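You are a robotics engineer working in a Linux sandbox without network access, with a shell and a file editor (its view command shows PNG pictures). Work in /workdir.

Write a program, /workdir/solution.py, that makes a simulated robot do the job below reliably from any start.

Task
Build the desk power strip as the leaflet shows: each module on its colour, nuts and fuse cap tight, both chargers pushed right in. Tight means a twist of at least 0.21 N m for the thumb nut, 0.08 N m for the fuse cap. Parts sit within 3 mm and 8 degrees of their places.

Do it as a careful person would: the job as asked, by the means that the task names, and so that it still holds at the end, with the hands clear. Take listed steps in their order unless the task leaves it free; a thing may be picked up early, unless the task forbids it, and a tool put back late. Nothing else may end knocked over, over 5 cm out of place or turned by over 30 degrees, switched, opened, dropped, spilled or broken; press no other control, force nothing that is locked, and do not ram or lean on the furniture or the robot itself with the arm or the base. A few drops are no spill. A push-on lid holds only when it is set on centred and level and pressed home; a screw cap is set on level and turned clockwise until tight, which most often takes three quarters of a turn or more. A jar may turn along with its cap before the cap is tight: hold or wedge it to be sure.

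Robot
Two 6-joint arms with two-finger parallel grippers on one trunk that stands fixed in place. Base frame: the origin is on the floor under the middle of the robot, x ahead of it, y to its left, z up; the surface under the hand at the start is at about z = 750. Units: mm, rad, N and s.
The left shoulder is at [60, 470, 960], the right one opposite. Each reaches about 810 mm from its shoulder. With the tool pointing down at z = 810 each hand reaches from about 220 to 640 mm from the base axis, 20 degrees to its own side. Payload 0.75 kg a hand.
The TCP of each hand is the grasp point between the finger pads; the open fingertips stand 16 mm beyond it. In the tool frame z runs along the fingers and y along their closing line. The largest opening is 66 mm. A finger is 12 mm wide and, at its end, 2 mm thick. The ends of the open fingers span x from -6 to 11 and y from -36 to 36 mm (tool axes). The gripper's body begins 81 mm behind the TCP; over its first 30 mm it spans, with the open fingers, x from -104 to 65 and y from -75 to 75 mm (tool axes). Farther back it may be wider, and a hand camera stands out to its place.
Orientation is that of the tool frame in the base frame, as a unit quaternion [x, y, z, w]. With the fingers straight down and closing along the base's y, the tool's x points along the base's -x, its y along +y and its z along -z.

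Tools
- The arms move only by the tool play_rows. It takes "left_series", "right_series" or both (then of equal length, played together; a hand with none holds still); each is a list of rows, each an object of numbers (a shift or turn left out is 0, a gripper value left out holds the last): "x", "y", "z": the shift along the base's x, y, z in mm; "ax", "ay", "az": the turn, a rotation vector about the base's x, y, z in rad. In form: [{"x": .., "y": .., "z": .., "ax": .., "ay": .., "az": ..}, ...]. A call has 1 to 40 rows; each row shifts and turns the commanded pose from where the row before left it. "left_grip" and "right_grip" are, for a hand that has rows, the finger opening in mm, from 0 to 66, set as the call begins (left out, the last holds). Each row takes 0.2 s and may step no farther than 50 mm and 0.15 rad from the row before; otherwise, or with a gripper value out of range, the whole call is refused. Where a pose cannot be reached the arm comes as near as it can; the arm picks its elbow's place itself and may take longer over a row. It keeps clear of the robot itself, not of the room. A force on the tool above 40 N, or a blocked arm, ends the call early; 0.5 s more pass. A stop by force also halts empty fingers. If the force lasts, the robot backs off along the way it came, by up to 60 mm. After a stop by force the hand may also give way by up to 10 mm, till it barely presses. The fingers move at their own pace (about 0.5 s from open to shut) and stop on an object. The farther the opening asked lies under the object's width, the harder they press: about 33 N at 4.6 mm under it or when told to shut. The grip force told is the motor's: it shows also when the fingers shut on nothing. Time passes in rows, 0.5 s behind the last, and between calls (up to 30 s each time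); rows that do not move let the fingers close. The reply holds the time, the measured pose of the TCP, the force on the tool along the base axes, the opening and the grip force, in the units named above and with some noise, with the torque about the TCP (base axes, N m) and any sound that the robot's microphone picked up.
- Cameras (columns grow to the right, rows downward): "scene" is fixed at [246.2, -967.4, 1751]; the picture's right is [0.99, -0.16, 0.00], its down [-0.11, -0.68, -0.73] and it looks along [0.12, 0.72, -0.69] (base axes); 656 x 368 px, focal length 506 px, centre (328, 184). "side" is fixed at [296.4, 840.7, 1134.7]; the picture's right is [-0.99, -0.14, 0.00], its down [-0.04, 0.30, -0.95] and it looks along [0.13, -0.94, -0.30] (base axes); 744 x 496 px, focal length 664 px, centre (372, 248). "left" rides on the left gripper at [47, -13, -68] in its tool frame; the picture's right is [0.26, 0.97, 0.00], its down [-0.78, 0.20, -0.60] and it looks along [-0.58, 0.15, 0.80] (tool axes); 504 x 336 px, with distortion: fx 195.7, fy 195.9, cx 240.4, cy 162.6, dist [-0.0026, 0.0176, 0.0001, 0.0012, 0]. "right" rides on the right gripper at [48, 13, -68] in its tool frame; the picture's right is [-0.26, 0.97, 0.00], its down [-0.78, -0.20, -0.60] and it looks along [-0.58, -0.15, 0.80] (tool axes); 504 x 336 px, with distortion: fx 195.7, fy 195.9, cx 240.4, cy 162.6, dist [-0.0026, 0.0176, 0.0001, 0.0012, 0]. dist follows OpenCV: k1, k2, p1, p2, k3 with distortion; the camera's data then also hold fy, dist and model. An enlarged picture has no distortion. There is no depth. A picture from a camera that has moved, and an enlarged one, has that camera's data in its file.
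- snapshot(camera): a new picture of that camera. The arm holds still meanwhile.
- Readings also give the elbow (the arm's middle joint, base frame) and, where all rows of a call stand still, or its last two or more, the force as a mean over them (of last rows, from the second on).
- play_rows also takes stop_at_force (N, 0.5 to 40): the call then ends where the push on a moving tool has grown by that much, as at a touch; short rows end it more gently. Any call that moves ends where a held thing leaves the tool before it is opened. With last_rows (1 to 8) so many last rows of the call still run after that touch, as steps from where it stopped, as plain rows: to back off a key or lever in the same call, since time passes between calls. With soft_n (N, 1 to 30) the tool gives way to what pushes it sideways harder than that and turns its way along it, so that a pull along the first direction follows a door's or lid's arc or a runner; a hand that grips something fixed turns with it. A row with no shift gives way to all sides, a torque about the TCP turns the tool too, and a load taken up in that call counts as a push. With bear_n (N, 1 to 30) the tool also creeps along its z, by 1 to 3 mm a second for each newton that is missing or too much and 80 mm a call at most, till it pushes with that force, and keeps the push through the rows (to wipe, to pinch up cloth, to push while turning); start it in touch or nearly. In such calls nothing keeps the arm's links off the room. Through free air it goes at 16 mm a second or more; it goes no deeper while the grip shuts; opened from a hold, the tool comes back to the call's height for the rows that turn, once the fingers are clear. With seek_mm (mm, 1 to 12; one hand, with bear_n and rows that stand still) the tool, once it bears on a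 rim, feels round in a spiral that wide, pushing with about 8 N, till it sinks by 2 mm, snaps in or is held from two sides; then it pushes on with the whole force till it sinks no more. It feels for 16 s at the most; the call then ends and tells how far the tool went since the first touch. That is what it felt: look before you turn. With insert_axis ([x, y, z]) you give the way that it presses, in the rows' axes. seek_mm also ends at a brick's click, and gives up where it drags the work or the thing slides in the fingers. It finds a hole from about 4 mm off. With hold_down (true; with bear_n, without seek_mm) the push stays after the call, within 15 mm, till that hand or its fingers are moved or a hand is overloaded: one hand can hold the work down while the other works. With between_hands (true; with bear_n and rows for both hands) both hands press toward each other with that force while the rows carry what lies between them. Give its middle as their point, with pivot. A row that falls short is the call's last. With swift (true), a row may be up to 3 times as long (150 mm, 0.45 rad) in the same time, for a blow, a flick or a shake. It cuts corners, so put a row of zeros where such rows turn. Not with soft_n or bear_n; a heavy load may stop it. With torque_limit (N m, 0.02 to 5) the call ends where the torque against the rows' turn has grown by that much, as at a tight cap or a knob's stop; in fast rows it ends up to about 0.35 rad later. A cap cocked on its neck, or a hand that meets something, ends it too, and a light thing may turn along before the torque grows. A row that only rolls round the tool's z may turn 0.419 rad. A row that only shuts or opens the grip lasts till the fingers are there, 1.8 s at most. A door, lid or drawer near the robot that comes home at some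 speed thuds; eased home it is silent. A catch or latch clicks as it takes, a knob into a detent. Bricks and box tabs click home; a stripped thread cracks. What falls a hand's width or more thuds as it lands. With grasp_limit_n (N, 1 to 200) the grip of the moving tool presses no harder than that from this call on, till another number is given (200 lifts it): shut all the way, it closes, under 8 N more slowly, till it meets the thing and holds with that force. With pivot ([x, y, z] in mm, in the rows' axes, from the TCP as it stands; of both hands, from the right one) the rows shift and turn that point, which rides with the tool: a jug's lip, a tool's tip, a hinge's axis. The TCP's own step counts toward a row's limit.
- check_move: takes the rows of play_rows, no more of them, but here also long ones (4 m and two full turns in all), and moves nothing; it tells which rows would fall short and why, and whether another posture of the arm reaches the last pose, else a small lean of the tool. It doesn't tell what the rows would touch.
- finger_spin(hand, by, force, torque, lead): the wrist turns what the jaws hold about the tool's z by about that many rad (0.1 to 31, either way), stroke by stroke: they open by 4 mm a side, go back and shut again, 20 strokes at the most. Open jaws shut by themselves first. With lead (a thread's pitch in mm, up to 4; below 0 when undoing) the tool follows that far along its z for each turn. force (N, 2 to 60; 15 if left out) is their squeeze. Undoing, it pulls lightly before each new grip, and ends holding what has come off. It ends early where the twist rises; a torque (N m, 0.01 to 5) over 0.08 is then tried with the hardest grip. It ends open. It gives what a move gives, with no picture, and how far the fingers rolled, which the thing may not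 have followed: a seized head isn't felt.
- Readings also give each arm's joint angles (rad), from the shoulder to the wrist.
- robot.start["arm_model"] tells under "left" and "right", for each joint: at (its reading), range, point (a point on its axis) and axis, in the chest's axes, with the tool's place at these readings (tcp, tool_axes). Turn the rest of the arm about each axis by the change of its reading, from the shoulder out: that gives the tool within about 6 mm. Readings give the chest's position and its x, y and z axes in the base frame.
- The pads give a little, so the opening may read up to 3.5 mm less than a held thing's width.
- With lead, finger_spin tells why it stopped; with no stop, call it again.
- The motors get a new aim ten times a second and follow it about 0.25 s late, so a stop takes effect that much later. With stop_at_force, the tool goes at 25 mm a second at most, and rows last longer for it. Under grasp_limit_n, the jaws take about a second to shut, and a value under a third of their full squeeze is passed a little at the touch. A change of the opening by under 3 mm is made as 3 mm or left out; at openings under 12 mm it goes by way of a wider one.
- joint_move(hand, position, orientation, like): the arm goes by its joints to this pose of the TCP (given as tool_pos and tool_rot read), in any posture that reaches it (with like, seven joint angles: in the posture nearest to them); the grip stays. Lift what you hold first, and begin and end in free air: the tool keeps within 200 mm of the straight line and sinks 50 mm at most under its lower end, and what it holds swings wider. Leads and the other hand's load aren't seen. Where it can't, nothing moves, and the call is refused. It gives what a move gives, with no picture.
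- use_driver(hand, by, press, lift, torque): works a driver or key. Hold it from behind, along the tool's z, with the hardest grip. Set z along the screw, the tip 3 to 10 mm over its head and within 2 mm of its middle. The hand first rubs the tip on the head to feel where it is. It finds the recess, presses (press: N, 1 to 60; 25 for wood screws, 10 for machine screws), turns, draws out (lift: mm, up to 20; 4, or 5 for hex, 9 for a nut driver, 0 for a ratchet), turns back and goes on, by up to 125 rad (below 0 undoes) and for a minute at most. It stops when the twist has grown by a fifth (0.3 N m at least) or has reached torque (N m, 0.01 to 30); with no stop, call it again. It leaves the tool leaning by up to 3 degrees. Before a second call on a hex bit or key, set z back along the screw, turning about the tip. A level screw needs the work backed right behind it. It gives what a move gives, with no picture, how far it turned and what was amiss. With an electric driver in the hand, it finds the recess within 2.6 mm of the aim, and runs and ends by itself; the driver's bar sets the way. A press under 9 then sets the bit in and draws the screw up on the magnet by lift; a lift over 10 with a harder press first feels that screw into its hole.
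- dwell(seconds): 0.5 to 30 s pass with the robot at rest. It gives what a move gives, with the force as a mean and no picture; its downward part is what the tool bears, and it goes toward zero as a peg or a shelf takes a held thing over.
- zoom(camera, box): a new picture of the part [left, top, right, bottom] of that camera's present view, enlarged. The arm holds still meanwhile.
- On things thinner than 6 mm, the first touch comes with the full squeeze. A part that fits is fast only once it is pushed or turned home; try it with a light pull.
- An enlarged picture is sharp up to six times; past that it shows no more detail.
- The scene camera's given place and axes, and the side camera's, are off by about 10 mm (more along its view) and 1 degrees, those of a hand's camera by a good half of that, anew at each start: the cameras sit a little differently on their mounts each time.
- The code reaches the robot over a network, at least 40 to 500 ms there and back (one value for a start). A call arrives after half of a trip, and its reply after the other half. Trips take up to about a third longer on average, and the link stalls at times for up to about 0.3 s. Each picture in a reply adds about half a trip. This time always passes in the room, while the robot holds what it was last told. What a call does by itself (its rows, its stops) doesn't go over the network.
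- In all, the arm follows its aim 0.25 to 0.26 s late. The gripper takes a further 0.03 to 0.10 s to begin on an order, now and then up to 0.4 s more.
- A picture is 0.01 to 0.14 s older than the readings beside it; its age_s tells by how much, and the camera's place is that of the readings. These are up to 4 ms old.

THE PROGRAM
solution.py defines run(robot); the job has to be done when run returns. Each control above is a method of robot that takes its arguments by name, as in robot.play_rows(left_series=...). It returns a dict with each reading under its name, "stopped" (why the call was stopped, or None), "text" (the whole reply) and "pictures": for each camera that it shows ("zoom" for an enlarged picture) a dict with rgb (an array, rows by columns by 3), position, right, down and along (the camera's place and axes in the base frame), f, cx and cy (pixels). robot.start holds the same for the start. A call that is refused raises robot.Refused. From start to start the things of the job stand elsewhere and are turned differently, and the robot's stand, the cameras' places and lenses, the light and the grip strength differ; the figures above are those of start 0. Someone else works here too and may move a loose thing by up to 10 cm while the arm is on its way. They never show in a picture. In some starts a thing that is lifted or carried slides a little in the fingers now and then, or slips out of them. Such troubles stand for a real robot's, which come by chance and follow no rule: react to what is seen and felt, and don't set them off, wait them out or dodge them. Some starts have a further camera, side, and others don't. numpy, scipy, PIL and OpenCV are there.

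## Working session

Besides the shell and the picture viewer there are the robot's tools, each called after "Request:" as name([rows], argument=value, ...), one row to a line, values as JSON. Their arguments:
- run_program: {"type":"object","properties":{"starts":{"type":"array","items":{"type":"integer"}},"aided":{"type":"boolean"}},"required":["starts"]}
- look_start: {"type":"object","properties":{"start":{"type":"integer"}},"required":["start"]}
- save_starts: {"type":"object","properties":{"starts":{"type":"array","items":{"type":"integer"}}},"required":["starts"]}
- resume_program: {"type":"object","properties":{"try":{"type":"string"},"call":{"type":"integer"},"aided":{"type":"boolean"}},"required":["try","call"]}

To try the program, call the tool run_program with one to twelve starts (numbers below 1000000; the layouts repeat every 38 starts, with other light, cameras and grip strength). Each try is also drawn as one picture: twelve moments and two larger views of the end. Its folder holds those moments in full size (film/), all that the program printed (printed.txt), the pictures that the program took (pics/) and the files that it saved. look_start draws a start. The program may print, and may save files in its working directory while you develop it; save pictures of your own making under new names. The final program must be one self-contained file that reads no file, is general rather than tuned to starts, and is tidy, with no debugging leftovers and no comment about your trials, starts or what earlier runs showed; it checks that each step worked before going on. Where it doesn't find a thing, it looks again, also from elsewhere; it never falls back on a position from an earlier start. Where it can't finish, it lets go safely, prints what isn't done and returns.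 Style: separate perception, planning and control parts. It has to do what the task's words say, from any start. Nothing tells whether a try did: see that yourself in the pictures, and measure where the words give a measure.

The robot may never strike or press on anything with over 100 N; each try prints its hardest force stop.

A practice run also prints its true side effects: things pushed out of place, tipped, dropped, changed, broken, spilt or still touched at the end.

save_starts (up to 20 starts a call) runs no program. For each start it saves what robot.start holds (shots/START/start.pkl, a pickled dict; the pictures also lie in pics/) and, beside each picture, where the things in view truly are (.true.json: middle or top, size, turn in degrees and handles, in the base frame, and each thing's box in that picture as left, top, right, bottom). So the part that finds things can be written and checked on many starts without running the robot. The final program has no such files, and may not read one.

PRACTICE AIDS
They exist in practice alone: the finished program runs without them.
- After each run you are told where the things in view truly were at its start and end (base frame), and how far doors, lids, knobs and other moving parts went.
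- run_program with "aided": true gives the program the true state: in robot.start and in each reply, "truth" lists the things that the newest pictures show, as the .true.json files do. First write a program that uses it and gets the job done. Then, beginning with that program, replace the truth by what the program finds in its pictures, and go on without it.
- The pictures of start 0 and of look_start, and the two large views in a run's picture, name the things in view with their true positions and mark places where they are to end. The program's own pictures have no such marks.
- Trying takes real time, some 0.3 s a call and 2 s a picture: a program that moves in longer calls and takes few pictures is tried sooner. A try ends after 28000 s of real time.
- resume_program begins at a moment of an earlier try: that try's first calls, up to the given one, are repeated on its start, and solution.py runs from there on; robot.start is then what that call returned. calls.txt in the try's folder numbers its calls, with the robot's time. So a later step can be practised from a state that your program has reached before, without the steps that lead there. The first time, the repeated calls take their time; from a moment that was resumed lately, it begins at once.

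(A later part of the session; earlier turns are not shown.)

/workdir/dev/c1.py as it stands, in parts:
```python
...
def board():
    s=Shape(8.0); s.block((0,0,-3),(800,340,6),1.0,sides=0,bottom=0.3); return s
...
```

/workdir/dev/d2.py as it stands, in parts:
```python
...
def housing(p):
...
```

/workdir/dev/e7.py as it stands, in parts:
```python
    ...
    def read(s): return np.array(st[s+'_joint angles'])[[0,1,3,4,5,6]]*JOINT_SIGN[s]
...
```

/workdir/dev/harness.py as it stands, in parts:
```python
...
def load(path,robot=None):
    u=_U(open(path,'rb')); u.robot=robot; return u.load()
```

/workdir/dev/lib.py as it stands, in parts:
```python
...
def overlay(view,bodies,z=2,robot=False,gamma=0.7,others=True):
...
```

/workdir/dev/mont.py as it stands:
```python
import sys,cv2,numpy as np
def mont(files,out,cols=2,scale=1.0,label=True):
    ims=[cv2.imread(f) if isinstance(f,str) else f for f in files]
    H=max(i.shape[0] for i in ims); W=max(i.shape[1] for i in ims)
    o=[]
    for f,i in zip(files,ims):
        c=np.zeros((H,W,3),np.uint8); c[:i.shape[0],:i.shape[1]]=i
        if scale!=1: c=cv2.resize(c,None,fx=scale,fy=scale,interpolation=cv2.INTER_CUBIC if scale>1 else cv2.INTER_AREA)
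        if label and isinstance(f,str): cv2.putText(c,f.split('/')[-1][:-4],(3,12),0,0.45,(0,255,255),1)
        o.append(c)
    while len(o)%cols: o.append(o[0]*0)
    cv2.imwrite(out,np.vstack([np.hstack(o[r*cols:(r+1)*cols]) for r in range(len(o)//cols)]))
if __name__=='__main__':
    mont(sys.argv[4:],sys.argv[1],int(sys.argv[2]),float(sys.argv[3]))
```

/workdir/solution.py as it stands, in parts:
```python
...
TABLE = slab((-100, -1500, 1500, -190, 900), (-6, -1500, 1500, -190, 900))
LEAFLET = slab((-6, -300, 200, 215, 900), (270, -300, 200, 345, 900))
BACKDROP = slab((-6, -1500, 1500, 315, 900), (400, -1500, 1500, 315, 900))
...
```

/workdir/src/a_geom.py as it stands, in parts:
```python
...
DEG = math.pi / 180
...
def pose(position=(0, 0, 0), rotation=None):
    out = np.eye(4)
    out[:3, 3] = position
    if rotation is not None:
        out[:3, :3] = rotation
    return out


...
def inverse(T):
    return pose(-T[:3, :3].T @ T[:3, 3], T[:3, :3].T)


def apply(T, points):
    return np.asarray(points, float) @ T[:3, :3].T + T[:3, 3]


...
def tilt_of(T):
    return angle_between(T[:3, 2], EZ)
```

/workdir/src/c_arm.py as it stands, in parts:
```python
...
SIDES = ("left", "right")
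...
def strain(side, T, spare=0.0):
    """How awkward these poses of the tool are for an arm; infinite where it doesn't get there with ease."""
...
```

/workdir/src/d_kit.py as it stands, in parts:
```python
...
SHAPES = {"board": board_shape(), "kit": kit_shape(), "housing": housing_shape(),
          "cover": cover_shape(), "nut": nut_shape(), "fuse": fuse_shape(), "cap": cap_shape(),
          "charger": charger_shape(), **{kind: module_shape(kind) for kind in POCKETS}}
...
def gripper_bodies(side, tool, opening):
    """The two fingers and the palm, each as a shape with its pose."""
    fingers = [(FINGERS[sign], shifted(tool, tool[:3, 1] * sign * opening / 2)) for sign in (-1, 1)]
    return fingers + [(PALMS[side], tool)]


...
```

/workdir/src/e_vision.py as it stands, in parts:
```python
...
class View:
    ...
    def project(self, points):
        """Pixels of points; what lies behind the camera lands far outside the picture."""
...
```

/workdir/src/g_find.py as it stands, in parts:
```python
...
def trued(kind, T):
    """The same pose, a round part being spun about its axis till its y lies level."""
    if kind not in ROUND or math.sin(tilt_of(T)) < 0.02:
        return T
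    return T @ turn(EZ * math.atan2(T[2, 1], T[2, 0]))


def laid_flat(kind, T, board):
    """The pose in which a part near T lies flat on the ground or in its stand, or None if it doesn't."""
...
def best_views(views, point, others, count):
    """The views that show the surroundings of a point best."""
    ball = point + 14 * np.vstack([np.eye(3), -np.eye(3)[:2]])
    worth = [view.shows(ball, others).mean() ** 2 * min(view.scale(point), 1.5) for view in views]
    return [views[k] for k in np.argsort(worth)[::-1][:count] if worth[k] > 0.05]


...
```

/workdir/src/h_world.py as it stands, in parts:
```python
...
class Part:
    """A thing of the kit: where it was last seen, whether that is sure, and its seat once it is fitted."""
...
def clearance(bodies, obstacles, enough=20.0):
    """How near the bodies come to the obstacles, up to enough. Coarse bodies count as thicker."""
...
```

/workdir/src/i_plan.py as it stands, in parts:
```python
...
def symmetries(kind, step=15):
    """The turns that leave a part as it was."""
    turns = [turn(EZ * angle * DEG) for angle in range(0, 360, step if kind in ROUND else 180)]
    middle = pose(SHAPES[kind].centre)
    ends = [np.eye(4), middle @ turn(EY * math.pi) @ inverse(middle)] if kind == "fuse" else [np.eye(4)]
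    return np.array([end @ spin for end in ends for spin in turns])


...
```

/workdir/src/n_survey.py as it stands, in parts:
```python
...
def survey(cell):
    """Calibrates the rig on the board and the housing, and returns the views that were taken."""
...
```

```bash
cd /workdir; cat dev/harness.py dev/lib.py dev/x1.py dev/t14.py dev/t19.py
```

```text
# ---- development harness
import pickle,os,sys,time,traceback
np.set_printoptions(suppress=True,linewidth=200,precision=2)
class Spy:
    def __init__(s,robot):
        s._r=robot; s.start=robot.start; s.Refused=robot.Refused; s.n=0; s.pics=0; s.f=open('log.pkl','ab'); s.truth={}; s.last=None; s.note(robot.start)
    def note(s,o):
        if o.get('truth'): s.last=o['truth']
    def __getattr__(s,name):
        if name.startswith('_'): raise AttributeError(name)
        def call(**k):
            o=getattr(s._r,name)(**k); s.n+=1; s.note(o)
            e={a:b for a,b in o.items() if a!='pictures'}; e['call']=(name,k); e['n']=s.n
            e['pictures']={c:{a:b for a,b in p.items() if a!='rgb'} for c,p in o.get('pictures',{}).items()}
            pickle.dump(e,s.f); s.f.flush(); return o
        return call
LOG=open('dev.txt','a')
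def log(*a): print(*a,file=LOG,flush=True)
class _P(pickle.Pickler):
    def persistent_id(s,o):
        if isinstance(o,Spy): return 'robot'
        if isinstance(o,Shape):
            for k,v in ALLSHAPES.items():
                if v is o: return k
        if isinstance(o,type) and o.__name__ in CLASSES and o is globals().get(o.__name__): return 'class '+o.__name__
    def reducer_override(s,o):
        if isinstance(o,View): o.__dict__.pop('smooth',None)
        return NotImplemented
class _U(pickle.Unpickler):
    def persistent_load(s,k): return s.robot if k=='robot' else globals()[k[6:]] if k.startswith('class ') else ALLSHAPES[k]
CLASSES={k for k,v in list(globals().items()) if isinstance(v,type) and v.__module__==Cell.__module__}
ALLSHAPES={**SHAPES,'f-':FINGERS[-1],'f+':FINGERS[1],'pl':PALMS['left'],'pr':PALMS['right'],'link':LINK,'trunk':TRUNK[0],'fl':FEET['left'][0],'fr':FEET['right'][0]}
def save(name,obj):
    with open(name+'.pkl','wb') as f: _P(f).dump(obj)
def load(path,robot=None):
    u=_U(open(path,'rb')); u.robot=robot; return u.load()
import glob,json,pickle,os,sys,time
for _f in sorted(glob.glob('/workdir/src/[a-y]_*.py')): exec(compile(open(_f).read(),_f,'exec'))
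from mont import mont
np.set_printoptions(suppress=True,linewidth=200,precision=2)
def load_picture(f):
    j=json.load(open(f[:-4]+'.json')); j['rgb']=cv2.imread(f)[...,::-1].copy(); return j
def things(i):
    th=[]
    for f in sorted(glob.glob(f'/workdir/shots/{i%38}/pics/*.true.json')):
        for t in json.load(open(f))['things']:
            if 'tilt' in t and all(t['centre']!=u['centre'] for u in th): th.append(t)
    return th
def overlay(view,bodies,z=2,robot=False,gamma=0.7,others=True):
    im=cv2.resize((255*(view.rgb[...,::-1]/255.)**gamma).astype(np.uint8),None,fx=z,fy=z,interpolation=cv2.INTER_CUBIC)
    def dots(P,c):
        for p in (view.project(P)+0.5)*z-0.5:
            if abs(p).max()<5000: cv2.circle(im,tuple(np.round(p*4).astype(int)),3,c,-1,cv2.LINE_AA,2)
    for k,(sh,T) in enumerate(bodies):
        dots(visible_edges(view,sh,T,[b for j,b in enumerate(bodies) if j!=k and others])[0],(255,0,255))
    if robot:
        for sh,T in view.robot: dots(apply(T,sh.skin[np.abs(sh.normals).sum(1)==0]),(0,255,255))
    return im
exec(open('/workdir/dev/harness.py').read().replace("LOG=open('dev.txt','a')","LOG=sys.stdout"))
def calls(run):
    f=open(run+'/log.pkl','rb'); out=[]
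    while True:
        try: out.append(pickle.load(f))
        except Exception: return out
def run(robot):
    spy=Spy(robot); cell=Cell(spy); t0=time.process_time()
    views=survey(cell)
    save('survey',(cell,views,spy.n)); print('calls',spy.n,'views',len(views),'cpu %.0f'%(time.process_time()-t0))
exec(open('/workdir/dev/lib.py').read())
KINDS={'cover frame':'cover','thumb nut':'nut','phone charger':'charger','fuse cap':'cap'}
WANT=[k for k in POCKETS for _ in POCKETS[k]]+['nut','nut','cap','charger','charger']
for i in map(int,sys.argv[1:]):
    cell,views,n=load(glob.glob(f'/workdir/runs/0[12][68]_start{i}/survey.pkl')[0])
    t=time.time(); B=cell.board.pose; others=[cell.housing.body]
    c=track(SHAPES['cover'],B@pose(ON_BOARD['cover']),best_views(views,apply(B,(0,130,10)),[],5),(4,4,.5,.002,.002,.02),20,.06,others)
    others.append((SHAPES['cover'],c.pose))
    found=find_parts(WANT,views,B,others); t=time.time()-t
    th=things(i); h=[t for t in th if t['name']=='strip housing'][0]; D=cell.housing.pose@inverse(flat_pose(*h['centre'][:2],756,yaw_of(cell.housing.pose))@pose((3.5,0,0)))
    out=[]
    for s in found:
        m=apply(s.pose,SHAPES[s.kind].centre); tt=min([t for t in th if KINDS.get(t['name'],t['name'])==s.kind],key=lambda t:norm(apply(D,t['centre'])-m))
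        e=norm(apply(D,tt['centre'])-m); fl=laid_flat(s.kind,s.pose,B) is not None
        out.append('%s %.2f'%(s.kind[:4]+('M' if 'module' in s.kind else ''),s.score)+(' e%.0f'%e if e>5 else '')+('' if fl else ' t%.0f/%d'%(tilt_of(s.pose)/DEG,tt['tilt'])))
    print(i,'%.0fs'%t,len(found),'cover %.2f'%c.support,'|',', '.join(out),flush=True)
    save(f'/tmp/found{i}',[tuple(s) for s in found]+[(c.support,'cover',c.pose)])
exec(open('/workdir/dev/lib.py').read())
KINDS={'cover frame':'cover','thumb nut':'nut','phone charger':'charger','fuse cap':'cap'}
def world(i):
    th=things(i); h=[t for t in th if t['name']=='strip housing'][0]; H=flat_pose(*h['centre'][:2],756,h['yaw']*DEG)@pose((3.5,0,0)); B=H@pose((0,-35,0))
    fn=f'/tmp/found{i}.pkl'
    if os.path.exists(fn):
        cell,_,_=load(glob.glob(f'/workdir/runs/0[12][68]_start{i}/survey.pkl')[0]); H,B=cell.housing.pose,cell.board.pose
        parts=[]
        for s,k,T in load(fn):
            f=laid_flat(k,T,B); parts.append(Part(k,trued(k,T) if f is None else f))
    else:
        parts=[]
        for t in th:
            k=KINDS.get(t['name'],t['name'])
            if k in GRASPS and k!='fuse':
                R=about_z(t['yaw']*DEG)@(about_y(90*DEG) if t['tilt']>45 else np.eye(3)); c=np.array(t['centre'],float)
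                parts.append(Part(k,pose(c-R@SHAPES[k].centre,R)))
    parts.append(Part('fuse',B@pose((270,10,0))))
    return B,H,parts
SEATS={**{k:[(x,0,POCKET_FLOOR) for x in POCKETS[k]] for k in POCKETS},'cover':[(0,0,48)],'nut':[(-195,0,54.7),(195,0,54.7)],'fuse':[(-140,0,48)],'cap':[(-140,0,53)],'charger':[(-28,0,34.2),(28,0,34.2)]}
for i in map(int,sys.argv[1:]):
    B,H,parts=world(i); out=[]; t00=time.time(); worst=0
    for kind in SEATS:
        seats=[H@pose(s) for s in SEATS[kind]]
        for part in [p for p in parts if p.kind==kind]:
            t=time.time(); th=[(SHAPES['housing'],H)]+[p.body for p in parts if p is not part]
            obs=th+[(s,B) for s in (SHAPES['board'],TABLE,LEAFLET,BACKDROP)]+[TRUNK]
            for spare in (13,6):
                r=Route(part,None,seats,laying_places(kind,B,th),obs,spare); plan=r.plan()
                if plan: break
            worst=max(worst,time.time()-t)
            if not plan: out.append(kind+':NONE@%s tried%d picks%d/%d seats%d/%d'%(apply(inverse(B),part.middle).astype(int),len(r.steps),np.isfinite(r.costs[0]).sum(),np.isfinite(r.options[0].min(1)).sum(),np.isfinite(r.costs[:,r.ends]).sum(),np.isfinite(r.options[r.ends].min(2)).sum())); continue
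            d=''.join({'pick':'','lay':'_','pass':'>','seat':'='}[s.action]+(s.side[0].upper() if s.action in('pick','pass') else '')+(('%.0f'%(180-tilt_of(s.pose@s.grasp.tool)/DEG)) if s.action!='pass' and tilt_of(s.pose@s.grasp.tool)<165*DEG else '') for s in plan)
            if ('46' in d or '54' in d or spare<13 or d.count('_')+d.count('>')>1 or kind=='cover' and len(d)>2): out.append(kind[:2]+('m' if 'module' in kind else kind[2])+':'+d+('!' if spare<13 else ''))
            k=np.argmin([norm(s[:3,3]-plan[-1].pose[:3,3]) for s in seats]); part.pose=seats.pop(k)
            if kind=='cover': part.pose=H@pose((0,0,34))
    print(i,'%.0f/%.0fs'%(worst,time.time()-t00),' '.join(out),flush=True)
```

```bash
cd /workdir; cat dev/xt.py; cat dev/x3.py; cat dev/build.py
```

```text
# ---- helpers for mechanics tests
import glob,json
KINDS={'cover frame':'cover','thumb nut':'nut','phone charger':'charger','fuse cap':'cap'}
def true_things(i):
    th=[]
    for f in sorted(glob.glob(f'/workdir/shots/{i%38}/pics/*.true.json')):
        for t in json.load(open(f))['things']:
            if 'tilt' in t and all(t['centre']!=u['centre'] for u in th): th.append(t)
    return th
def seed(cell,i):
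    th=true_things(i); h=[t for t in th if t['name']=='strip housing'][0]
    off=apply(cell.housing.pose,(-3.5,0,0))[:2]-h['centre'][:2]
    for t in th:
        k=KINDS.get(t['name'],t['name'])
        if k in SHAPES and k not in('board','housing'):
            sh=SHAPES[k]; R=about_z(t['yaw']*DEG)
            if t['tilt']>45: R=R@about_y(90*DEG)
            c=np.r_[t['centre'][:2]+off,t['centre'][2]]
            cell.parts.append(Part(k,pose(c-R@sh.centre,R)))
    cell.explored=True
PAD=np.array([3.3,0,11.0])
def grasp_at(point,approach,closing,pad=PAD):
    z,y=unit(approach),unit(closing); R=np.c_[np.cross(y,z),y,z]
    return pose(np.array(point,float)-R@pad,R)
def say(tag,hand,reply=None):
    r=hand.link.readings; s=hand.side
    log(tag,'n',hand.link.robot.n,'p',hand.pose[:3,3],'F',np.array(r[s+'_ft_force']),'T',np.array(r[s+'_wrist_torque']),'open',r[s+'_opening'],'gf',r[s+'_grip_force'],'stop',r.get('stopped'),'|',extra_text(r.get('text','')))
def extra_text(t):
    return ' / '.join(l for l in t.split('\n') if l and not l.startswith(('left_','right_','time_s','chest','left joints','right joints')))
NPIC=[0]
def shot(view,bodies,tag):
    im=(255*(view.rgb[...,::-1]/255.)**0.7).astype(np.uint8).copy()
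    for k,(sh,T) in enumerate(bodies):
        for p in view.project(visible_edges(view,sh,T,[b for j,b in enumerate(bodies) if j!=k])[0]):
            if abs(p).max()<5000: cv2.circle(im,tuple(np.round(p*4).astype(int)),2,(255,0,255),-1,cv2.LINE_AA,2)
    NPIC[0]+=1; cv2.imwrite(f'o{NPIC[0]:03d}_{tag}.png',im)
def refit(cell,hand,part,sigma,reach,radius=45,tag='fit'):
    v=cell.picture(hand.side,around(part.middle,radius))
    f=fit_pose(part.shape,part.pose,[v],sigma,reach,cell.things(part))
    log(tag,part.kind,'moved',difference(f.pose,part.pose)*(1,1,1,57,57,57),'sup %.2f'%f.support,f.count)
    part.pose=f.pose; shot(v,[part.body],tag); return v
def inhand(cell,hand,radius=40):
    part=hand.load; cell.things()
    v=cell.picture(hand.side,around(part.middle,radius)); tool=cell.rig.tool(v,hand.side)
    f=fit_pose(part.shape,tool@hand.grip,[v],(1.5,1,1.5,.03,.05,.03),3,centre=apply(inverse(hand.grip),PAD),axes=tool[:3,:3])
    g=inverse(tool)@f.pose
    log('inhand',part.kind,difference(g,hand.grip)*(1,1,1,57,57,57),'sup %.2f'%f.support,f.count,'sd',np.sqrt(np.diag(f.spread))*(1,1,1,57,57,57))
    hand.grip=g; shot(v,[(part.shape,f.pose)],'inhand')
def pick(cell,hand,part,G,width,sigma=(4,4,.7,.01,.01,.1),lift=50,spare=14):
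    hand.set_opening(min(66,width+spare))
    cell.travel(hand,shifted(part.pose@G,45*EZ)); say('above',hand)
    refit(cell,hand,part,sigma,5,max(45,min(part.shape.radius+12,120)))
    hand.glide(shifted(part.pose@G,15*EZ))
    hand.glide(part.pose@G,8); say('at',hand); log('  err',difference(part.pose@G,hand.pose)*(1,1,1,57,57,57))
    hand.set_opening(0,3); say('shut',hand)
    hand.load=part; hand.grip=inverse(hand.pose)@part.pose
    hand.glide(shifted(hand.pose,lift*EZ)); say('lifted',hand)
    inhand(cell,hand,max(40,min(part.shape.radius+8,120)))
def best_grasp(cell,hand,part,goals,cands):
    out=[]
    for G,w,cost in cands:
        for goal in goals:
            qs=[reachable(hand.side,T@G,4) for T in (part.pose,shifted(part.pose,50*EZ),goal,shifted(goal,45*EZ))]
            if all(q is not None for q in qs): out.append((cost+0.05*sum(abs(q[5]) for q in qs),len(out),G,w,goal))
    for c,_,G,w,goal in sorted(out):
        if all(clearance(gripper_bodies(hand.side,T@G,w+10),cell.obstacles(hand,part))>1.5 for T in (part.pose,goal)): return G,w,goal
    raise Trouble('no grasp')
def leaned(point,widths,leans=range(-40,41,5)):
    return [(grasp_at(point,rot(c*l*DEG)@-EZ,c),w,abs(l)/30) for c,w in widths for l in leans]
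def let_go(cell,hand,opening,up=40):
    part=hand.load; cell.things(); hand.load=None
    hand.set_opening(opening,3); say('open',hand)
    hand.glide(drawn_in(hand.side,shifted(hand.pose,up*EZ),2))
def resume(robot,path):
    spy=Spy(robot); o=load(path,spy); cell=o[0]; spy.n=o[-1]; cell.link.robot=spy; return spy,cell
def put_module(cell,hand,part,x,push):
    seat=cell.housing.pose@pose((x,0,POCKET_FLOOR))
    G,w,goal=best_grasp(cell,hand,part,[seat,seat@turn(EZ*math.pi)],leaned((0,0,28),[(EX,35),(-EX,35),(EY,38),(-EY,38)]))
    log('==',part.kind,hand.side,'w',w,'lean',180-tilt_of(G)/DEG)
    pick(cell,hand,part,G,w,sigma=(4,4,2,.15,.15,.1) if part.kind[0]=='n' else (4,4,.7,.01,.01,.1))
    cell.travel(hand,shifted(goal,45*EZ)@inverse(hand.grip))
    inhand(cell,hand)
    v=cell.picture(hand.side,around(goal[:3,3]+20*EZ,70))
    f=fit_pose(cell.housing.shape,cell.housing.pose,[v],(1.5,1.5,1,.002,.002,.002),3,cell.things(cell.housing),centre=(x,0,30))
    log('housing',difference(f.pose,cell.housing.pose)*(1,1,1,57,57,57),f.support,f.count); shot(v,[(cell.housing.shape,f.pose),part.body],'housing')
    goal=f.pose@inverse(cell.housing.pose)@goal
    for h in (28,21,10,0):
        hand.glide(shifted(goal,h*EZ)@inverse(hand.grip),6,touching=h<20); say(f'h{h}',hand); log('   part',difference(hand.pose@hand.grip,goal)*(1,1,1,57,57,57))
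    for k in range(push):
        hand.link.call('play_rows',**{hand.side+'_series':[{'z':-2.0}]*2+[{'z':0}]*2}); say('push',hand); log('   part',difference(hand.pose@hand.grip,goal)*(1,1,1,57,57,57))
    if push: hand.link.call('play_rows',**{hand.side+'_series':[{'z':2.0*push}]*2}); say('back',hand)
    inhand(cell,hand); log('   part',difference(hand.pose@hand.grip,goal)*(1,1,1,57,57,57))
    let_go(cell,hand,w+8)
    refit(cell,hand,part,(2,2,2,.02,.02,.02),3); log('   final',difference(part.pose,goal)*(1,1,1,57,57,57))
def across(cell,part,x):
    L,R=cell.hands['left'],cell.hands['right']
    spots=[flat_pose(300,-60,BOARD_Z,a*DEG) for a in (0,90,180,270)]
    G,w,goal=best_grasp(cell,L,part,spots,leaned((0,0,27),[(EX,35),(-EX,35),(EY,38),(-EY,38)]))
    pick(cell,L,part,G,w)
    cell.travel(L,shifted(goal,30*EZ)@inverse(L.grip)); inhand(cell,L)
    for h in (12,0): L.glide(shifted(goal,h*EZ)@inverse(L.grip),6,touching=h<5); log('   part',difference(L.pose@L.grip,goal)*(1,1,1,57,57,57))
    let_go(cell,L,w+10); part.pose=goal; cell.park(L)
    put_module(cell,R,part,x,0); cell.park(R)
D57=(1,1,1,57,57,57)
def nutfit(cell,hand,nut):
    v=cell.picture(hand.side,around(nut.middle,30))
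    f=fit_pose(nut.shape,nut.pose,[v],(1,1,1.5,.01,.01,.01),3,cell.things(nut,cell.board)); nut.pose=pose(f.pose[:3,3]); shot(v,[nut.body],'nut')
    log('   nut',apply(inverse(cell.housing.pose),nut.pose[:3,3]),'sup %.2f'%f.support,'tool in nut',hand.pose[:3,3]-nut.pose[:3,3])
def rolled(T,a,pitch=0): return shifted(T@turn(EZ*a),-EZ*a*pitch/2/math.pi)
def arc(side,T,a,pitch=0): return [joints_for(side,rolled(T,s,pitch)) for s in np.linspace(0,a,int(abs(a)/0.1)+2)[1:]]
def rehouse(cell,views,x=0):
    H=cell.housing.pose; on=[p for p in cell.parts if p.pose is not None and not cell.holder(p) and abs(apply(inverse(H),p.middle)[1])<25 and abs(apply(inverse(H),p.middle)[0])<215]
    sh=Shape(); sh.join(SHAPES['housing'],np.zeros(3)); sh.join(SHAPES['cover'],34*EZ)
    f=fit_pose(sh,H,views,(8,8,.5,.001,.001,.03),12,centre=(x,0,30)); log('rehouse',difference(f.pose,H)*D57,f.support,f.count)
    for p in on: p.pose=f.pose@inverse(H)@p.pose
    cell.housing.pose=f.pose
def meeting(cell,giver,taker,shape,Gg,Gt,wg,wt):
    a,b=Gg[:3,2],Gt[:3,2]; u=unit(a-b); v=a+b if norm(a+b)>0.1 else Gg[:3,0]; v=unit(v-u*(u@v)); out=[]
    for x,z,phi,psi in itertools.product((330,400,470),(900,980),range(0,360,15),(0,)):
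        U=-OUTWARD[giver.side]*EY; V=about_y(phi*DEG)@-EZ
        T=pose((x,0,z),np.c_[U,V,np.cross(U,V)]@np.c_[u,v,np.cross(u,v)].T)@pose(-shape.centre)
        qs=[reachable(giver.side,T@Gg,20),reachable(taker.side,T@Gt,20),reachable(giver.side,T@Gg@pose(-50*EZ),20),reachable(taker.side,T@Gt@pose(-50*EZ),20)]
        if all(q is not None for q in qs): out.append((sum(abs(q[3])+.3*abs(q[5])+abs(q[4]-1.2) for q in qs),len(out),T,qs))
    for c,_,T,qs in sorted(out):
        A,B=arm_bodies(giver.side,qs[0],wg+10),arm_bodies(taker.side,qs[1],wt+10)
        cl=clearance(A,B),clearance(A+B,cell.room('left')[:4]+cell.things(giver.load))
        if cl[0]>1 and cl[1]>15: log('meet',T[:3,3],qs[0],qs[1],cl); return T
    raise Trouble('no meeting %d'%len(out))
def hand_over(cell,giver,taker,Gt,wt,spare=12):
    part=giver.load; T=meeting(cell,giver,taker,part.shape,inverse(giver.grip),Gt,giver.opening,wt)
    cell.travel(giver,T@inverse(giver.grip)); cell.things()
    taker.set_opening(wt+spare); cell.travel(taker,part.pose@Gt@pose(-45*EZ)); inhand(cell,giver,35)
    for back in (18,0):
        cell.things(); v=cell.picture(taker.side,around(part.middle,35)); cell.things()
        f=fit_pose(part.shape,part.pose,[v],(2,2,2,.02,.02,.02),4); log('taker sees',difference(f.pose,part.pose)*D57,f.support,f.count); shot(v,[(part.shape,f.pose)],'taker')
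        taker.glide(f.pose@Gt@pose(-back*EZ),6); say('near',taker); log('  err',difference(f.pose@Gt,taker.pose)*D57)
    shot(cell.picture('side',around(part.middle,120)),[],'side')
    w=giver.opening; taker.set_opening(0,3); say('shut',taker); giver.set_opening(w+12,3); say('open',giver)
    giver.load=None; taker.load=part; taker.grip=inverse(taker.pose)@f.pose
    giver.glide(giver.pose@pose(-45*EZ)); inhand(cell,taker,35); cell.park(giver)
K=np.array([50,340,280,10,50,10.])
def assembly(cell):
    sh=Shape()
    for k,at in [('housing',(0,0,0)),('cover',(0,0,34)),('nut',(-195,0,46)),('cap',(-140,0,49))]+[(k,(x,0,POCKET_FLOOR)) for k in POCKETS for x in POCKETS[k]]: sh.join(SHAPES[k],np.array(at,float))
    return sh
def rehouse(cell,sh,views,x,others):
    H=cell.housing.pose; on=[p for p in cell.parts if p.pose is not None and not cell.holder(p) and abs(apply(inverse(H),p.middle)[1])<25 and abs(apply(inverse(H),p.middle)[0])<215]
    t=time.process_time(); f=track(sh,H,views,(2,2,.7,.002,.002,.01),14,.05,others,centre=(x,0,46)); log('rehouse',apply(f.pose,(x,0,46))-apply(H,(x,0,46)),(yaw_of(f.pose)-yaw_of(H))/DEG,f.support,f.count,time.process_time()-t)
    for p in on: p.pose=f.pose@inverse(H)@p.pose
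    cell.housing.pose=f.pose; shot(views[0],[(sh,f.pose)]+others,'house')
def press(hand,T,point,F):
    q=joints_for(hand.side,T)
    return hand.follow([q],3,touching=True,extra=jacobian(hand.side,q,point)[:3].T@(-F*EZ)/1000/K)
def run(robot):
    spy,cell=resume(robot,'/workdir/runs/025_start12/s.pkl')
    L,R=cell.hands['left'],cell.hands['right']; sh=assembly(cell)
    try:
        L.link.call('play_rows',left_series=[{'z':20}]*2); L.forget_aim(); cell.park(L); done=[]
        for k,x in enumerate((28,-28)):
            ch=cell.of_kind('charger')[k]; H=cell.housing.pose
            seat=H@pose((x,0,48.2-14))
            G,w,goal=best_grasp(cell,R,ch,[seat,seat@turn(EZ*math.pi)],leaned((0,0,44),[(EY,36),(-EY,36)],(-30,-25,-15,15,25,30) if k==0 else (-45,45,-35,35)))
            log('== lean',180-tilt_of(G)/DEG); rel=inverse(H)@goal
            pick(cell,R,ch,G,w,sigma=(3,3,1,.02,.02,.05))
            cell.travel(R,shifted(goal,60*EZ)@inverse(R.grip)); inhand(cell,R,40)
            for h in (32,22,17):
                cell.things(); v=cell.picture('right',around(goal[:3,3]+14*EZ,65)); cell.things(); rehouse(cell,sh,[v],x,[ch.body]+done); goal=cell.housing.pose@rel
                R.glide(shifted(goal,h*EZ)@inverse(R.grip),5); log('   part',difference(R.pose@R.grip,goal)*D57)
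            shot(cell.picture('right',around(goal[:3,3]+20*EZ,30)),[],'over'); shot(cell.picture('side',around(goal[:3,3]+20*EZ,40)),[],'side')
            log('q',R.joints)
            for h in (13,10,7):
                R.glide(shifted(goal,h*EZ)@inverse(R.grip),5,touching=True); say('down',R); log('   part',difference(R.pose@R.grip,goal)*D57)
            if difference(R.pose@R.grip,goal)[2]>12:
                R.link.call('play_rows',right_series=[{'z':0}]*4,bear_n=8,seek_mm=4,insert_axis=[0,0,-1]); say('seek',R); log('   part',difference(R.pose@R.grip,goal)*D57); R.forget_aim()
            for F in (5,10,15,20,25,30):
                T=R.pose; st=press(R,T,goal[:3,3],F); R.link.call('play_rows',right_series=[{'z':0}]*2); say(f'push {F}',R); log('   part',difference(R.pose@R.grip,goal)*D57)
                if st: break
            R.follow([R.joints],3); say('relaxed',R); log('   part',difference(R.pose@R.grip,goal)*D57)
            shot(cell.picture('right',around(goal[:3,3]+20*EZ,30)),[],'in')
            let_go(cell,R,48); ch.pose=goal; done=[ch.body]
            shot(cell.picture('side',around(goal[:3,3]+20*EZ,40)),[],'side')
    except Trouble as e: log('TROUBLE',e)
    save('s',(cell,spy.n))
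import glob,sys
src=''.join(open(f).read() for f in sorted(glob.glob('/workdir/src/[a-y]_*.py')))
extra=[open('/workdir/dev/'+f).read() for f in sys.argv[1:]] or [open('/workdir/src/z_run.py').read()]
open('/workdir/solution.py','w').write(src+''.join(extra))
```

View /workdir/start0/pics/000_side.png

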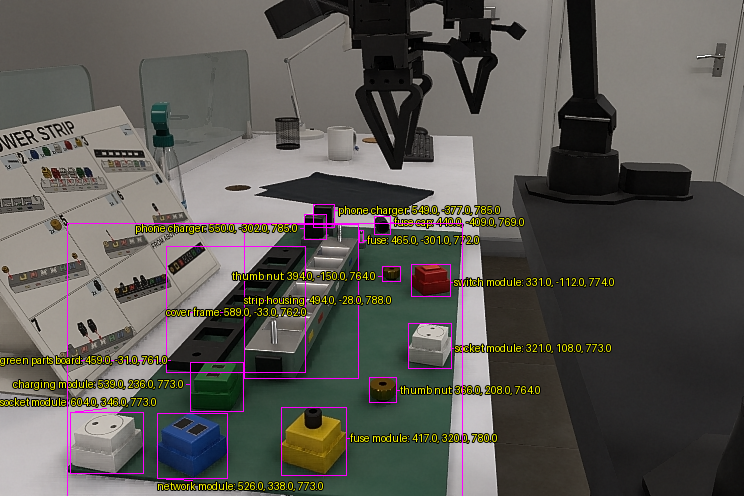

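```bash
cd /workdir; ls runs/027_start12 runs/027_start12/film runs/027_start12/pics | head -70; cat runs/027_start12/dev.txt | cut -c1-220 | sed -n 1,45p
```

```text
runs/027_start12:
calls.txt
dev.txt
film
film.png
log.pkl
o001_fit.png
o002_inhand.png
o003_inhand.png
o004_house.png
o005_house.png
o006_house.png
o007_over.png
o008_side.png
o009_in.png
o010_side.png
o011_fit.png
o012_inhand.png
o013_inhand.png
o014_house.png
o015_house.png
o016_house.png
o017_over.png
o018_side.png
o019_in.png
o020_side.png
pics
printed.txt
s.pkl
solution.py

runs/027_start12/film:
00_961s.png
01_961s.png
02_1015s.png
03_1015s.png
04_1015s.png
05_1015s.png
06_1069s.png
07_1069s.png
08_1069s.png
09_1069s.png
10_1122s.png
11_1122s.png

runs/027_start12/pics:
546_zoom.json
546_zoom.png
551_zoom.json
551_zoom.png
556_zoom.json
556_zoom.png
558_zoom.json
558_zoom.png
559_zoom.json
559_zoom.png
561_zoom.json
561_zoom.png
563_zoom.json
563_zoom.png
565_zoom.json
565_zoom.png
566_zoom.json
566_zoom.png
585_zoom.json
585_zoom.png
588_zoom.json
588_zoom.png
591_zoom.json
591_zoom.png
== lean 15.0
above n 478 p [ 500.67 -226.34  857.8 ] F [-10.5  -8.    1.4] T [ 0.11  0.05 -0.02] open 49.9 gf 0.2 stop None | 
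fit charger moved [-0.66 -0.82  0.51 -0.6  -0.16 -0.8 ] sup 0.86 178
at n 481 p [ 501.93 -225.92  811.47] F [1.8 1.  4. ] T [-0.1   0.3  -0.14] open 49.9 gf 0.0 stop None | 
  err [-0.42 -0.11  0.24 -0.05  0.35  0.14]
shut n 482 p [ 501.53 -225.72  810.96] F [-1.1 -1.8  5.4] T [ 0.03 -0.01 -0.06] open 34.8 gf 32.8 stop None | 
lifted n 483 p [ 501.43 -225.28  859.45] F [ 2.4  1.5 -7.4] T [ 0.13 -0.33  0.07] open 34.8 gf 32.9 stop None | 
inhand charger [ 0.06 -0.51 -0.93  0.05  0.02  0.14] sup 0.81 147 sd [0.12 0.13 0.23 0.17 0.23 0.27]
inhand charger [-0.14 -0.37  0.12  0.29  0.03  0.08] sup 0.87 145 sd [0.12 0.13 0.21 0.16 0.25 0.27]
rehouse [-5.82 -0.26  1.52] -1.4183075293387344 0.7476992497905115 119 0.10364109999999993
   part [-0.55 -0.26 30.83 -0.11  0.08 -0.04]
rehouse [ 0.04 -0.2  -0.56] 0.05168120582809756 0.7221987623551954 137 0.10915139600000001
   part [ 1.08  0.69 23.72  0.22 -0.52 -0.07]
rehouse [ 0.2   0.16 -0.02] -0.03634825430823126 0.7271151355583584 140 0.13107948000000014
   part [-1.36 -0.54 16.21 -0.22  0.23 -0.02]
q [0.84 0.9  0.83 0.18 1.22 2.39]
down n 495 p [438.4    4.67 855.21] F [-5.8 -7.3  2.1] T [-0.26  0.07  0.05] open 34.8 gf 33.0 stop None | 
   part [-1.57 -0.85 11.69 -0.37  0.37  0.15]
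down n 496 p [438.81   5.26 855.11] F [-3.  -4.2  1.2] T [-0.22  0.02  0.03] open 34.8 gf 33.2 stop None | 
   part [-1.   -0.13 11.61 -0.23  0.17  0.37]
down n 497 p [439.94   6.43 855.74] F [0.2 0.7 2.2] T [-0.33  0.12  0.05] open 34.8 gf 32.9 stop None | 
   part [ 0.37  1.4  12.27  0.17 -0.08  0.24]
seek n 498 p [439.35   4.97 841.17] F [-11.8 -12.9  -1.9] T [ 0.25 -0.21 -0.06] open 34.8 gf 32.8 stop stopped in row 4 (right hand): it sank and bears again, or is held from two sides; the commanded pose is now the meas
   part [ 0.26  1.17 -2.14  1.5  -0.51 -0.42]
push 5 n 500 p [438.92   4.87 840.92] F [-3.8 -3.3  4.2] T [ 0.38  0.05 -0.04] open 34.8 gf 33.7 stop None | 
   part [ 0.11  0.75 -2.42  1.16 -0.86 -0.06]
push 10 n 502 p [438.64   4.87 841.13] F [-6.7 -4.2 11.3] T [ 0.72  0.16 -0.16] open 34.8 gf 32.9 stop None | 
   part [ 0.22 -0.02 -2.31  0.32 -1.32  0.13]
push 15 n 504 p [438.55   4.34 840.9 ] F [ 7.8 11.8 20.1] T [ 0.27  0.83 -0.08] open 34.8 gf 32.7 stop None | 
   part [ 0.97 -1.48 -2.63 -0.71 -2.24  0.25]
push 20 n 506 p [438.45   4.12 840.65] F [-1.   2.3 21. ] T [ 0.71  0.49 -0.2 ] open 34.8 gf 33.0 stop None | 
   part [ 1.71 -2.79 -2.95 -1.9  -3.18  0.54]
push 25 n 508 p [437.81   3.39 840.42] F [-6.  -4.7 22.4] T [ 0.81  0.29 -0.29] open 35.1 gf 32.7 stop None | 
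   part [ 2.23 -5.16 -3.22 -3.68 -4.44  0.54]
push 30 n 510 p [437.3    2.95 840.04] F [ 0.1  1.7 28.2] T [ 0.83  0.32 -0.22] open 35.1 gf 33.1 stop None | 
   part [ 2.7  -6.83 -3.58 -5.04 -5.49  0.56]
relaxed n 511 p [437.3    3.26 839.74] F [ 8.1 10.3 10.3] T [-0.45  0.5   0.01] open 35.1 gf 33.0 stop None | 
   part [ 2.59 -6.61 -3.89 -5.11 -5.36  0.26]
open n 513 p [437.     1.81 834.42] F [-7.9 -9.   2.6] T [ 0.27 -0.12 -0.04] open 48.1 gf 0.1 stop None | 
== lean 35.0
above n 517 p [ 499.8  -310.68  858.83] F [2.  0.1 4.4] T [-0.01  0.23  0.18] open 51.2 gf 0.0 stop None | 
fit charger moved [-0.23  2.48  2.17  1.25 -0.6  -0.9 ] sup 0.74 171
at n 520 p [ 499.22 -309.25  815.56] F [2.1 0.3 4. ] T [0.01 0.21 0.28] open 51.2 gf 0.1 stop None | 
  err [-0.04  0.11 -1.07 -0.06  0.02  0.19]
shut n 521 p [ 499.35 -309.07  815.16] F [-1.1 -0.5  4.3] T [-0.2  -0.17 -0.05] open 34.8 gf 33.0 stop None | 
```

```bash
cd /workdir; df -h /workdir /tmp | tail -2; du -sh runs; ls /tmp/found*.pkl | wc -l
cat > dev/t21.py <<'E'
exec(open('/workdir/dev/lib.py').read())
ims=[]
for i in (2,36,20):
    cell,views,_=load(glob.glob(f'/workdir/runs/0[12][68]_start{i}/survey.pkl')[0]); B=cell.board.pose
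    parts=[]
    for s,k,T in load(f'/tmp/found{i}.pkl'):
        f=laid_flat(k,T,B); parts.append(Part(k,trued(k,T) if f is None else f))
    for p in parts:
        if p.kind=='charger':
            print(i,apply(inverse(B),p.middle),(inverse(B)@p.pose)[:3,:3].T.round(2).tolist())
            obs=[q.body for q in parts if q is not p]+[cell.housing.body]+[(s,B) for s in (SHAPES['board'],TABLE,LEAFLET,BACKDROP)]
            res=[]
            for g in GRASPS['charger']:
                for S in symmetries('charger'):
                    T=p.pose@S@g.tool; lean=180-tilt_of(T)/DEG
                    if lean<56: res.append((round(clearance(gripper_bodies('right',T,g.width+6),obs,10),1),int(lean),g.width,round(float(strain('right',T)),1),apply(inverse(B),apply(T,(3,0,16)))[2].round(0)))
            print(sorted(res)[::-1][:6])
    p=[p for p in parts if p.kind=='charger'][0]
    v=best_views([v for v in views if v.camera in SIDES],apply(B,(320,70,10)),[],1)[0]
    im=overlay(v,[q.body for q in parts if q.kind in('charger','cap')],z=4); c=(v.project(apply(B,(320,70,10)))*4).astype(int)
    im=cv2.copyMakeBorder(im,400,400,400,400,0); ims.append(im[c[1]+400-250:c[1]+400+250,c[0]+400-300:c[0]+400+300])
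cv2.imwrite('/workdir/dev/m.png',np.hstack(ims))
E
export OMP_NUM_THREADS=1; python3 dev/t21.py
```

```text
/dev/vda        252G  2.4G   79G   3% /
/dev/vda        252G  2.4G   79G   3% /
837M	runs
14
2 [386.98  98.79  13.  ] [[0.0, -0.0, 1.0], [-0.97, 0.24, 0.0], [-0.24, -0.97, 0.0]]
[(np.float64(0.3), 15, 36, 0.0, np.float64(8.0)), (np.float64(-0.5), 30, 36, 0.0, np.float64(9.0)), (np.float64(-0.5), 15, 36, inf, np.float64(8.0)), (np.float64(-0.6), 15, 36, 0.0, np.float64(8.0)), (np.float64(-0.7), 30, 36, inf, np.float64(9.0)), (np.float64(-1.1), 15, 36, inf, np.float64(8.0))]
2 [286.94  48.39   9.32] [[-0.1, -0.05, 0.99], [0.16, 0.99, 0.06], [-0.98, 0.16, -0.09]]
[(np.float64(1.6), 10, 36, 0.1, np.float64(5.0)), (np.float64(0.3), 10, 36, 0.1, np.float64(5.0)), (np.float64(0.2), 6, 36, 0.1, np.float64(5.0)), (np.float64(-0.5), 24, 36, 0.2, np.float64(5.0)), (np.float64(-0.6), 20, 36, 0.2, np.float64(5.0)), (np.float64(-1.0), 24, 36, 0.2, np.float64(5.0))]
36 [270.46  95.56  28.5 ] [[1.0, -0.01, 0.0], [0.01, 1.0, -0.0], [-0.0, 0.0, 1.0]]
[(10.0, 54, 36, inf, np.float64(44.0)), (10.0, 54, 26, inf, np.float64(44.0)), (10.0, 53, 36, 0.4, np.float64(44.0)), (10.0, 53, 26, 1.0, np.float64(44.0)), (10.0, 53, 26, 0.9, np.float64(43.0)), (10.0, 46, 36, inf, np.float64(43.0))]
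36 [383.62  71.99  13.  ] [[0.0, 0.0, 1.0], [0.99, -0.17, -0.0], [0.17, 0.99, -0.0]]
[(np.float64(-0.7), 29, 36, 0.3, np.float64(9.0)), (np.float64(-1.2), 14, 36, 0.1, np.float64(8.0)), (np.float64(-1.2), 14, 36, 0.0, np.float64(8.0)), (np.float64(-1.4), 15, 36, inf, np.float64(8.0)), (np.float64(-1.4), 0, 36, 0.1, np.float64(8.0)), (np.float64(-1.5), 36, 36, inf, np.float64(9.0))]
20 [308.96  65.9   11.22] [[-0.15, 0.01, 0.99], [-0.94, -0.31, -0.14], [0.31, -0.95, 0.06]]
[(np.float64(4.0), 8, 36, inf, np.float64(7.0)), (np.float64(4.0), 8, 36, 0.0, np.float64(7.0)), (np.float64(3.3), 13, 36, 0.2, np.float64(7.0)), (np.float64(3.3), 13, 36, 0.0, np.float64(8.0)), (np.float64(2.9), 20, 36, 0.0, np.float64(8.0)), (np.float64(2.8), 20, 36, inf, np.float64(8.0))]
20 [244.03  44.03   5.36] [[0.03, -0.05, 1.0], [0.14, -0.99, -0.05], [0.99, 0.14, -0.02]]
[(np.float64(-0.8), 3, 36, 0.1, np.float64(0.0)), (np.float64(-0.8), 3, 36, 0.0, np.float64(0.0)), (np.float64(-0.9), 3, 36, 0.1, np.float64(0.0)), (np.float64(-0.9), 3, 36, 0.0, np.float64(0.0)), (np.float64(-1.1), 3, 36, 0.1, np.float64(0.0)), (np.float64(-1.1), 3, 36, 0.0, np.float64(0.0))]
```

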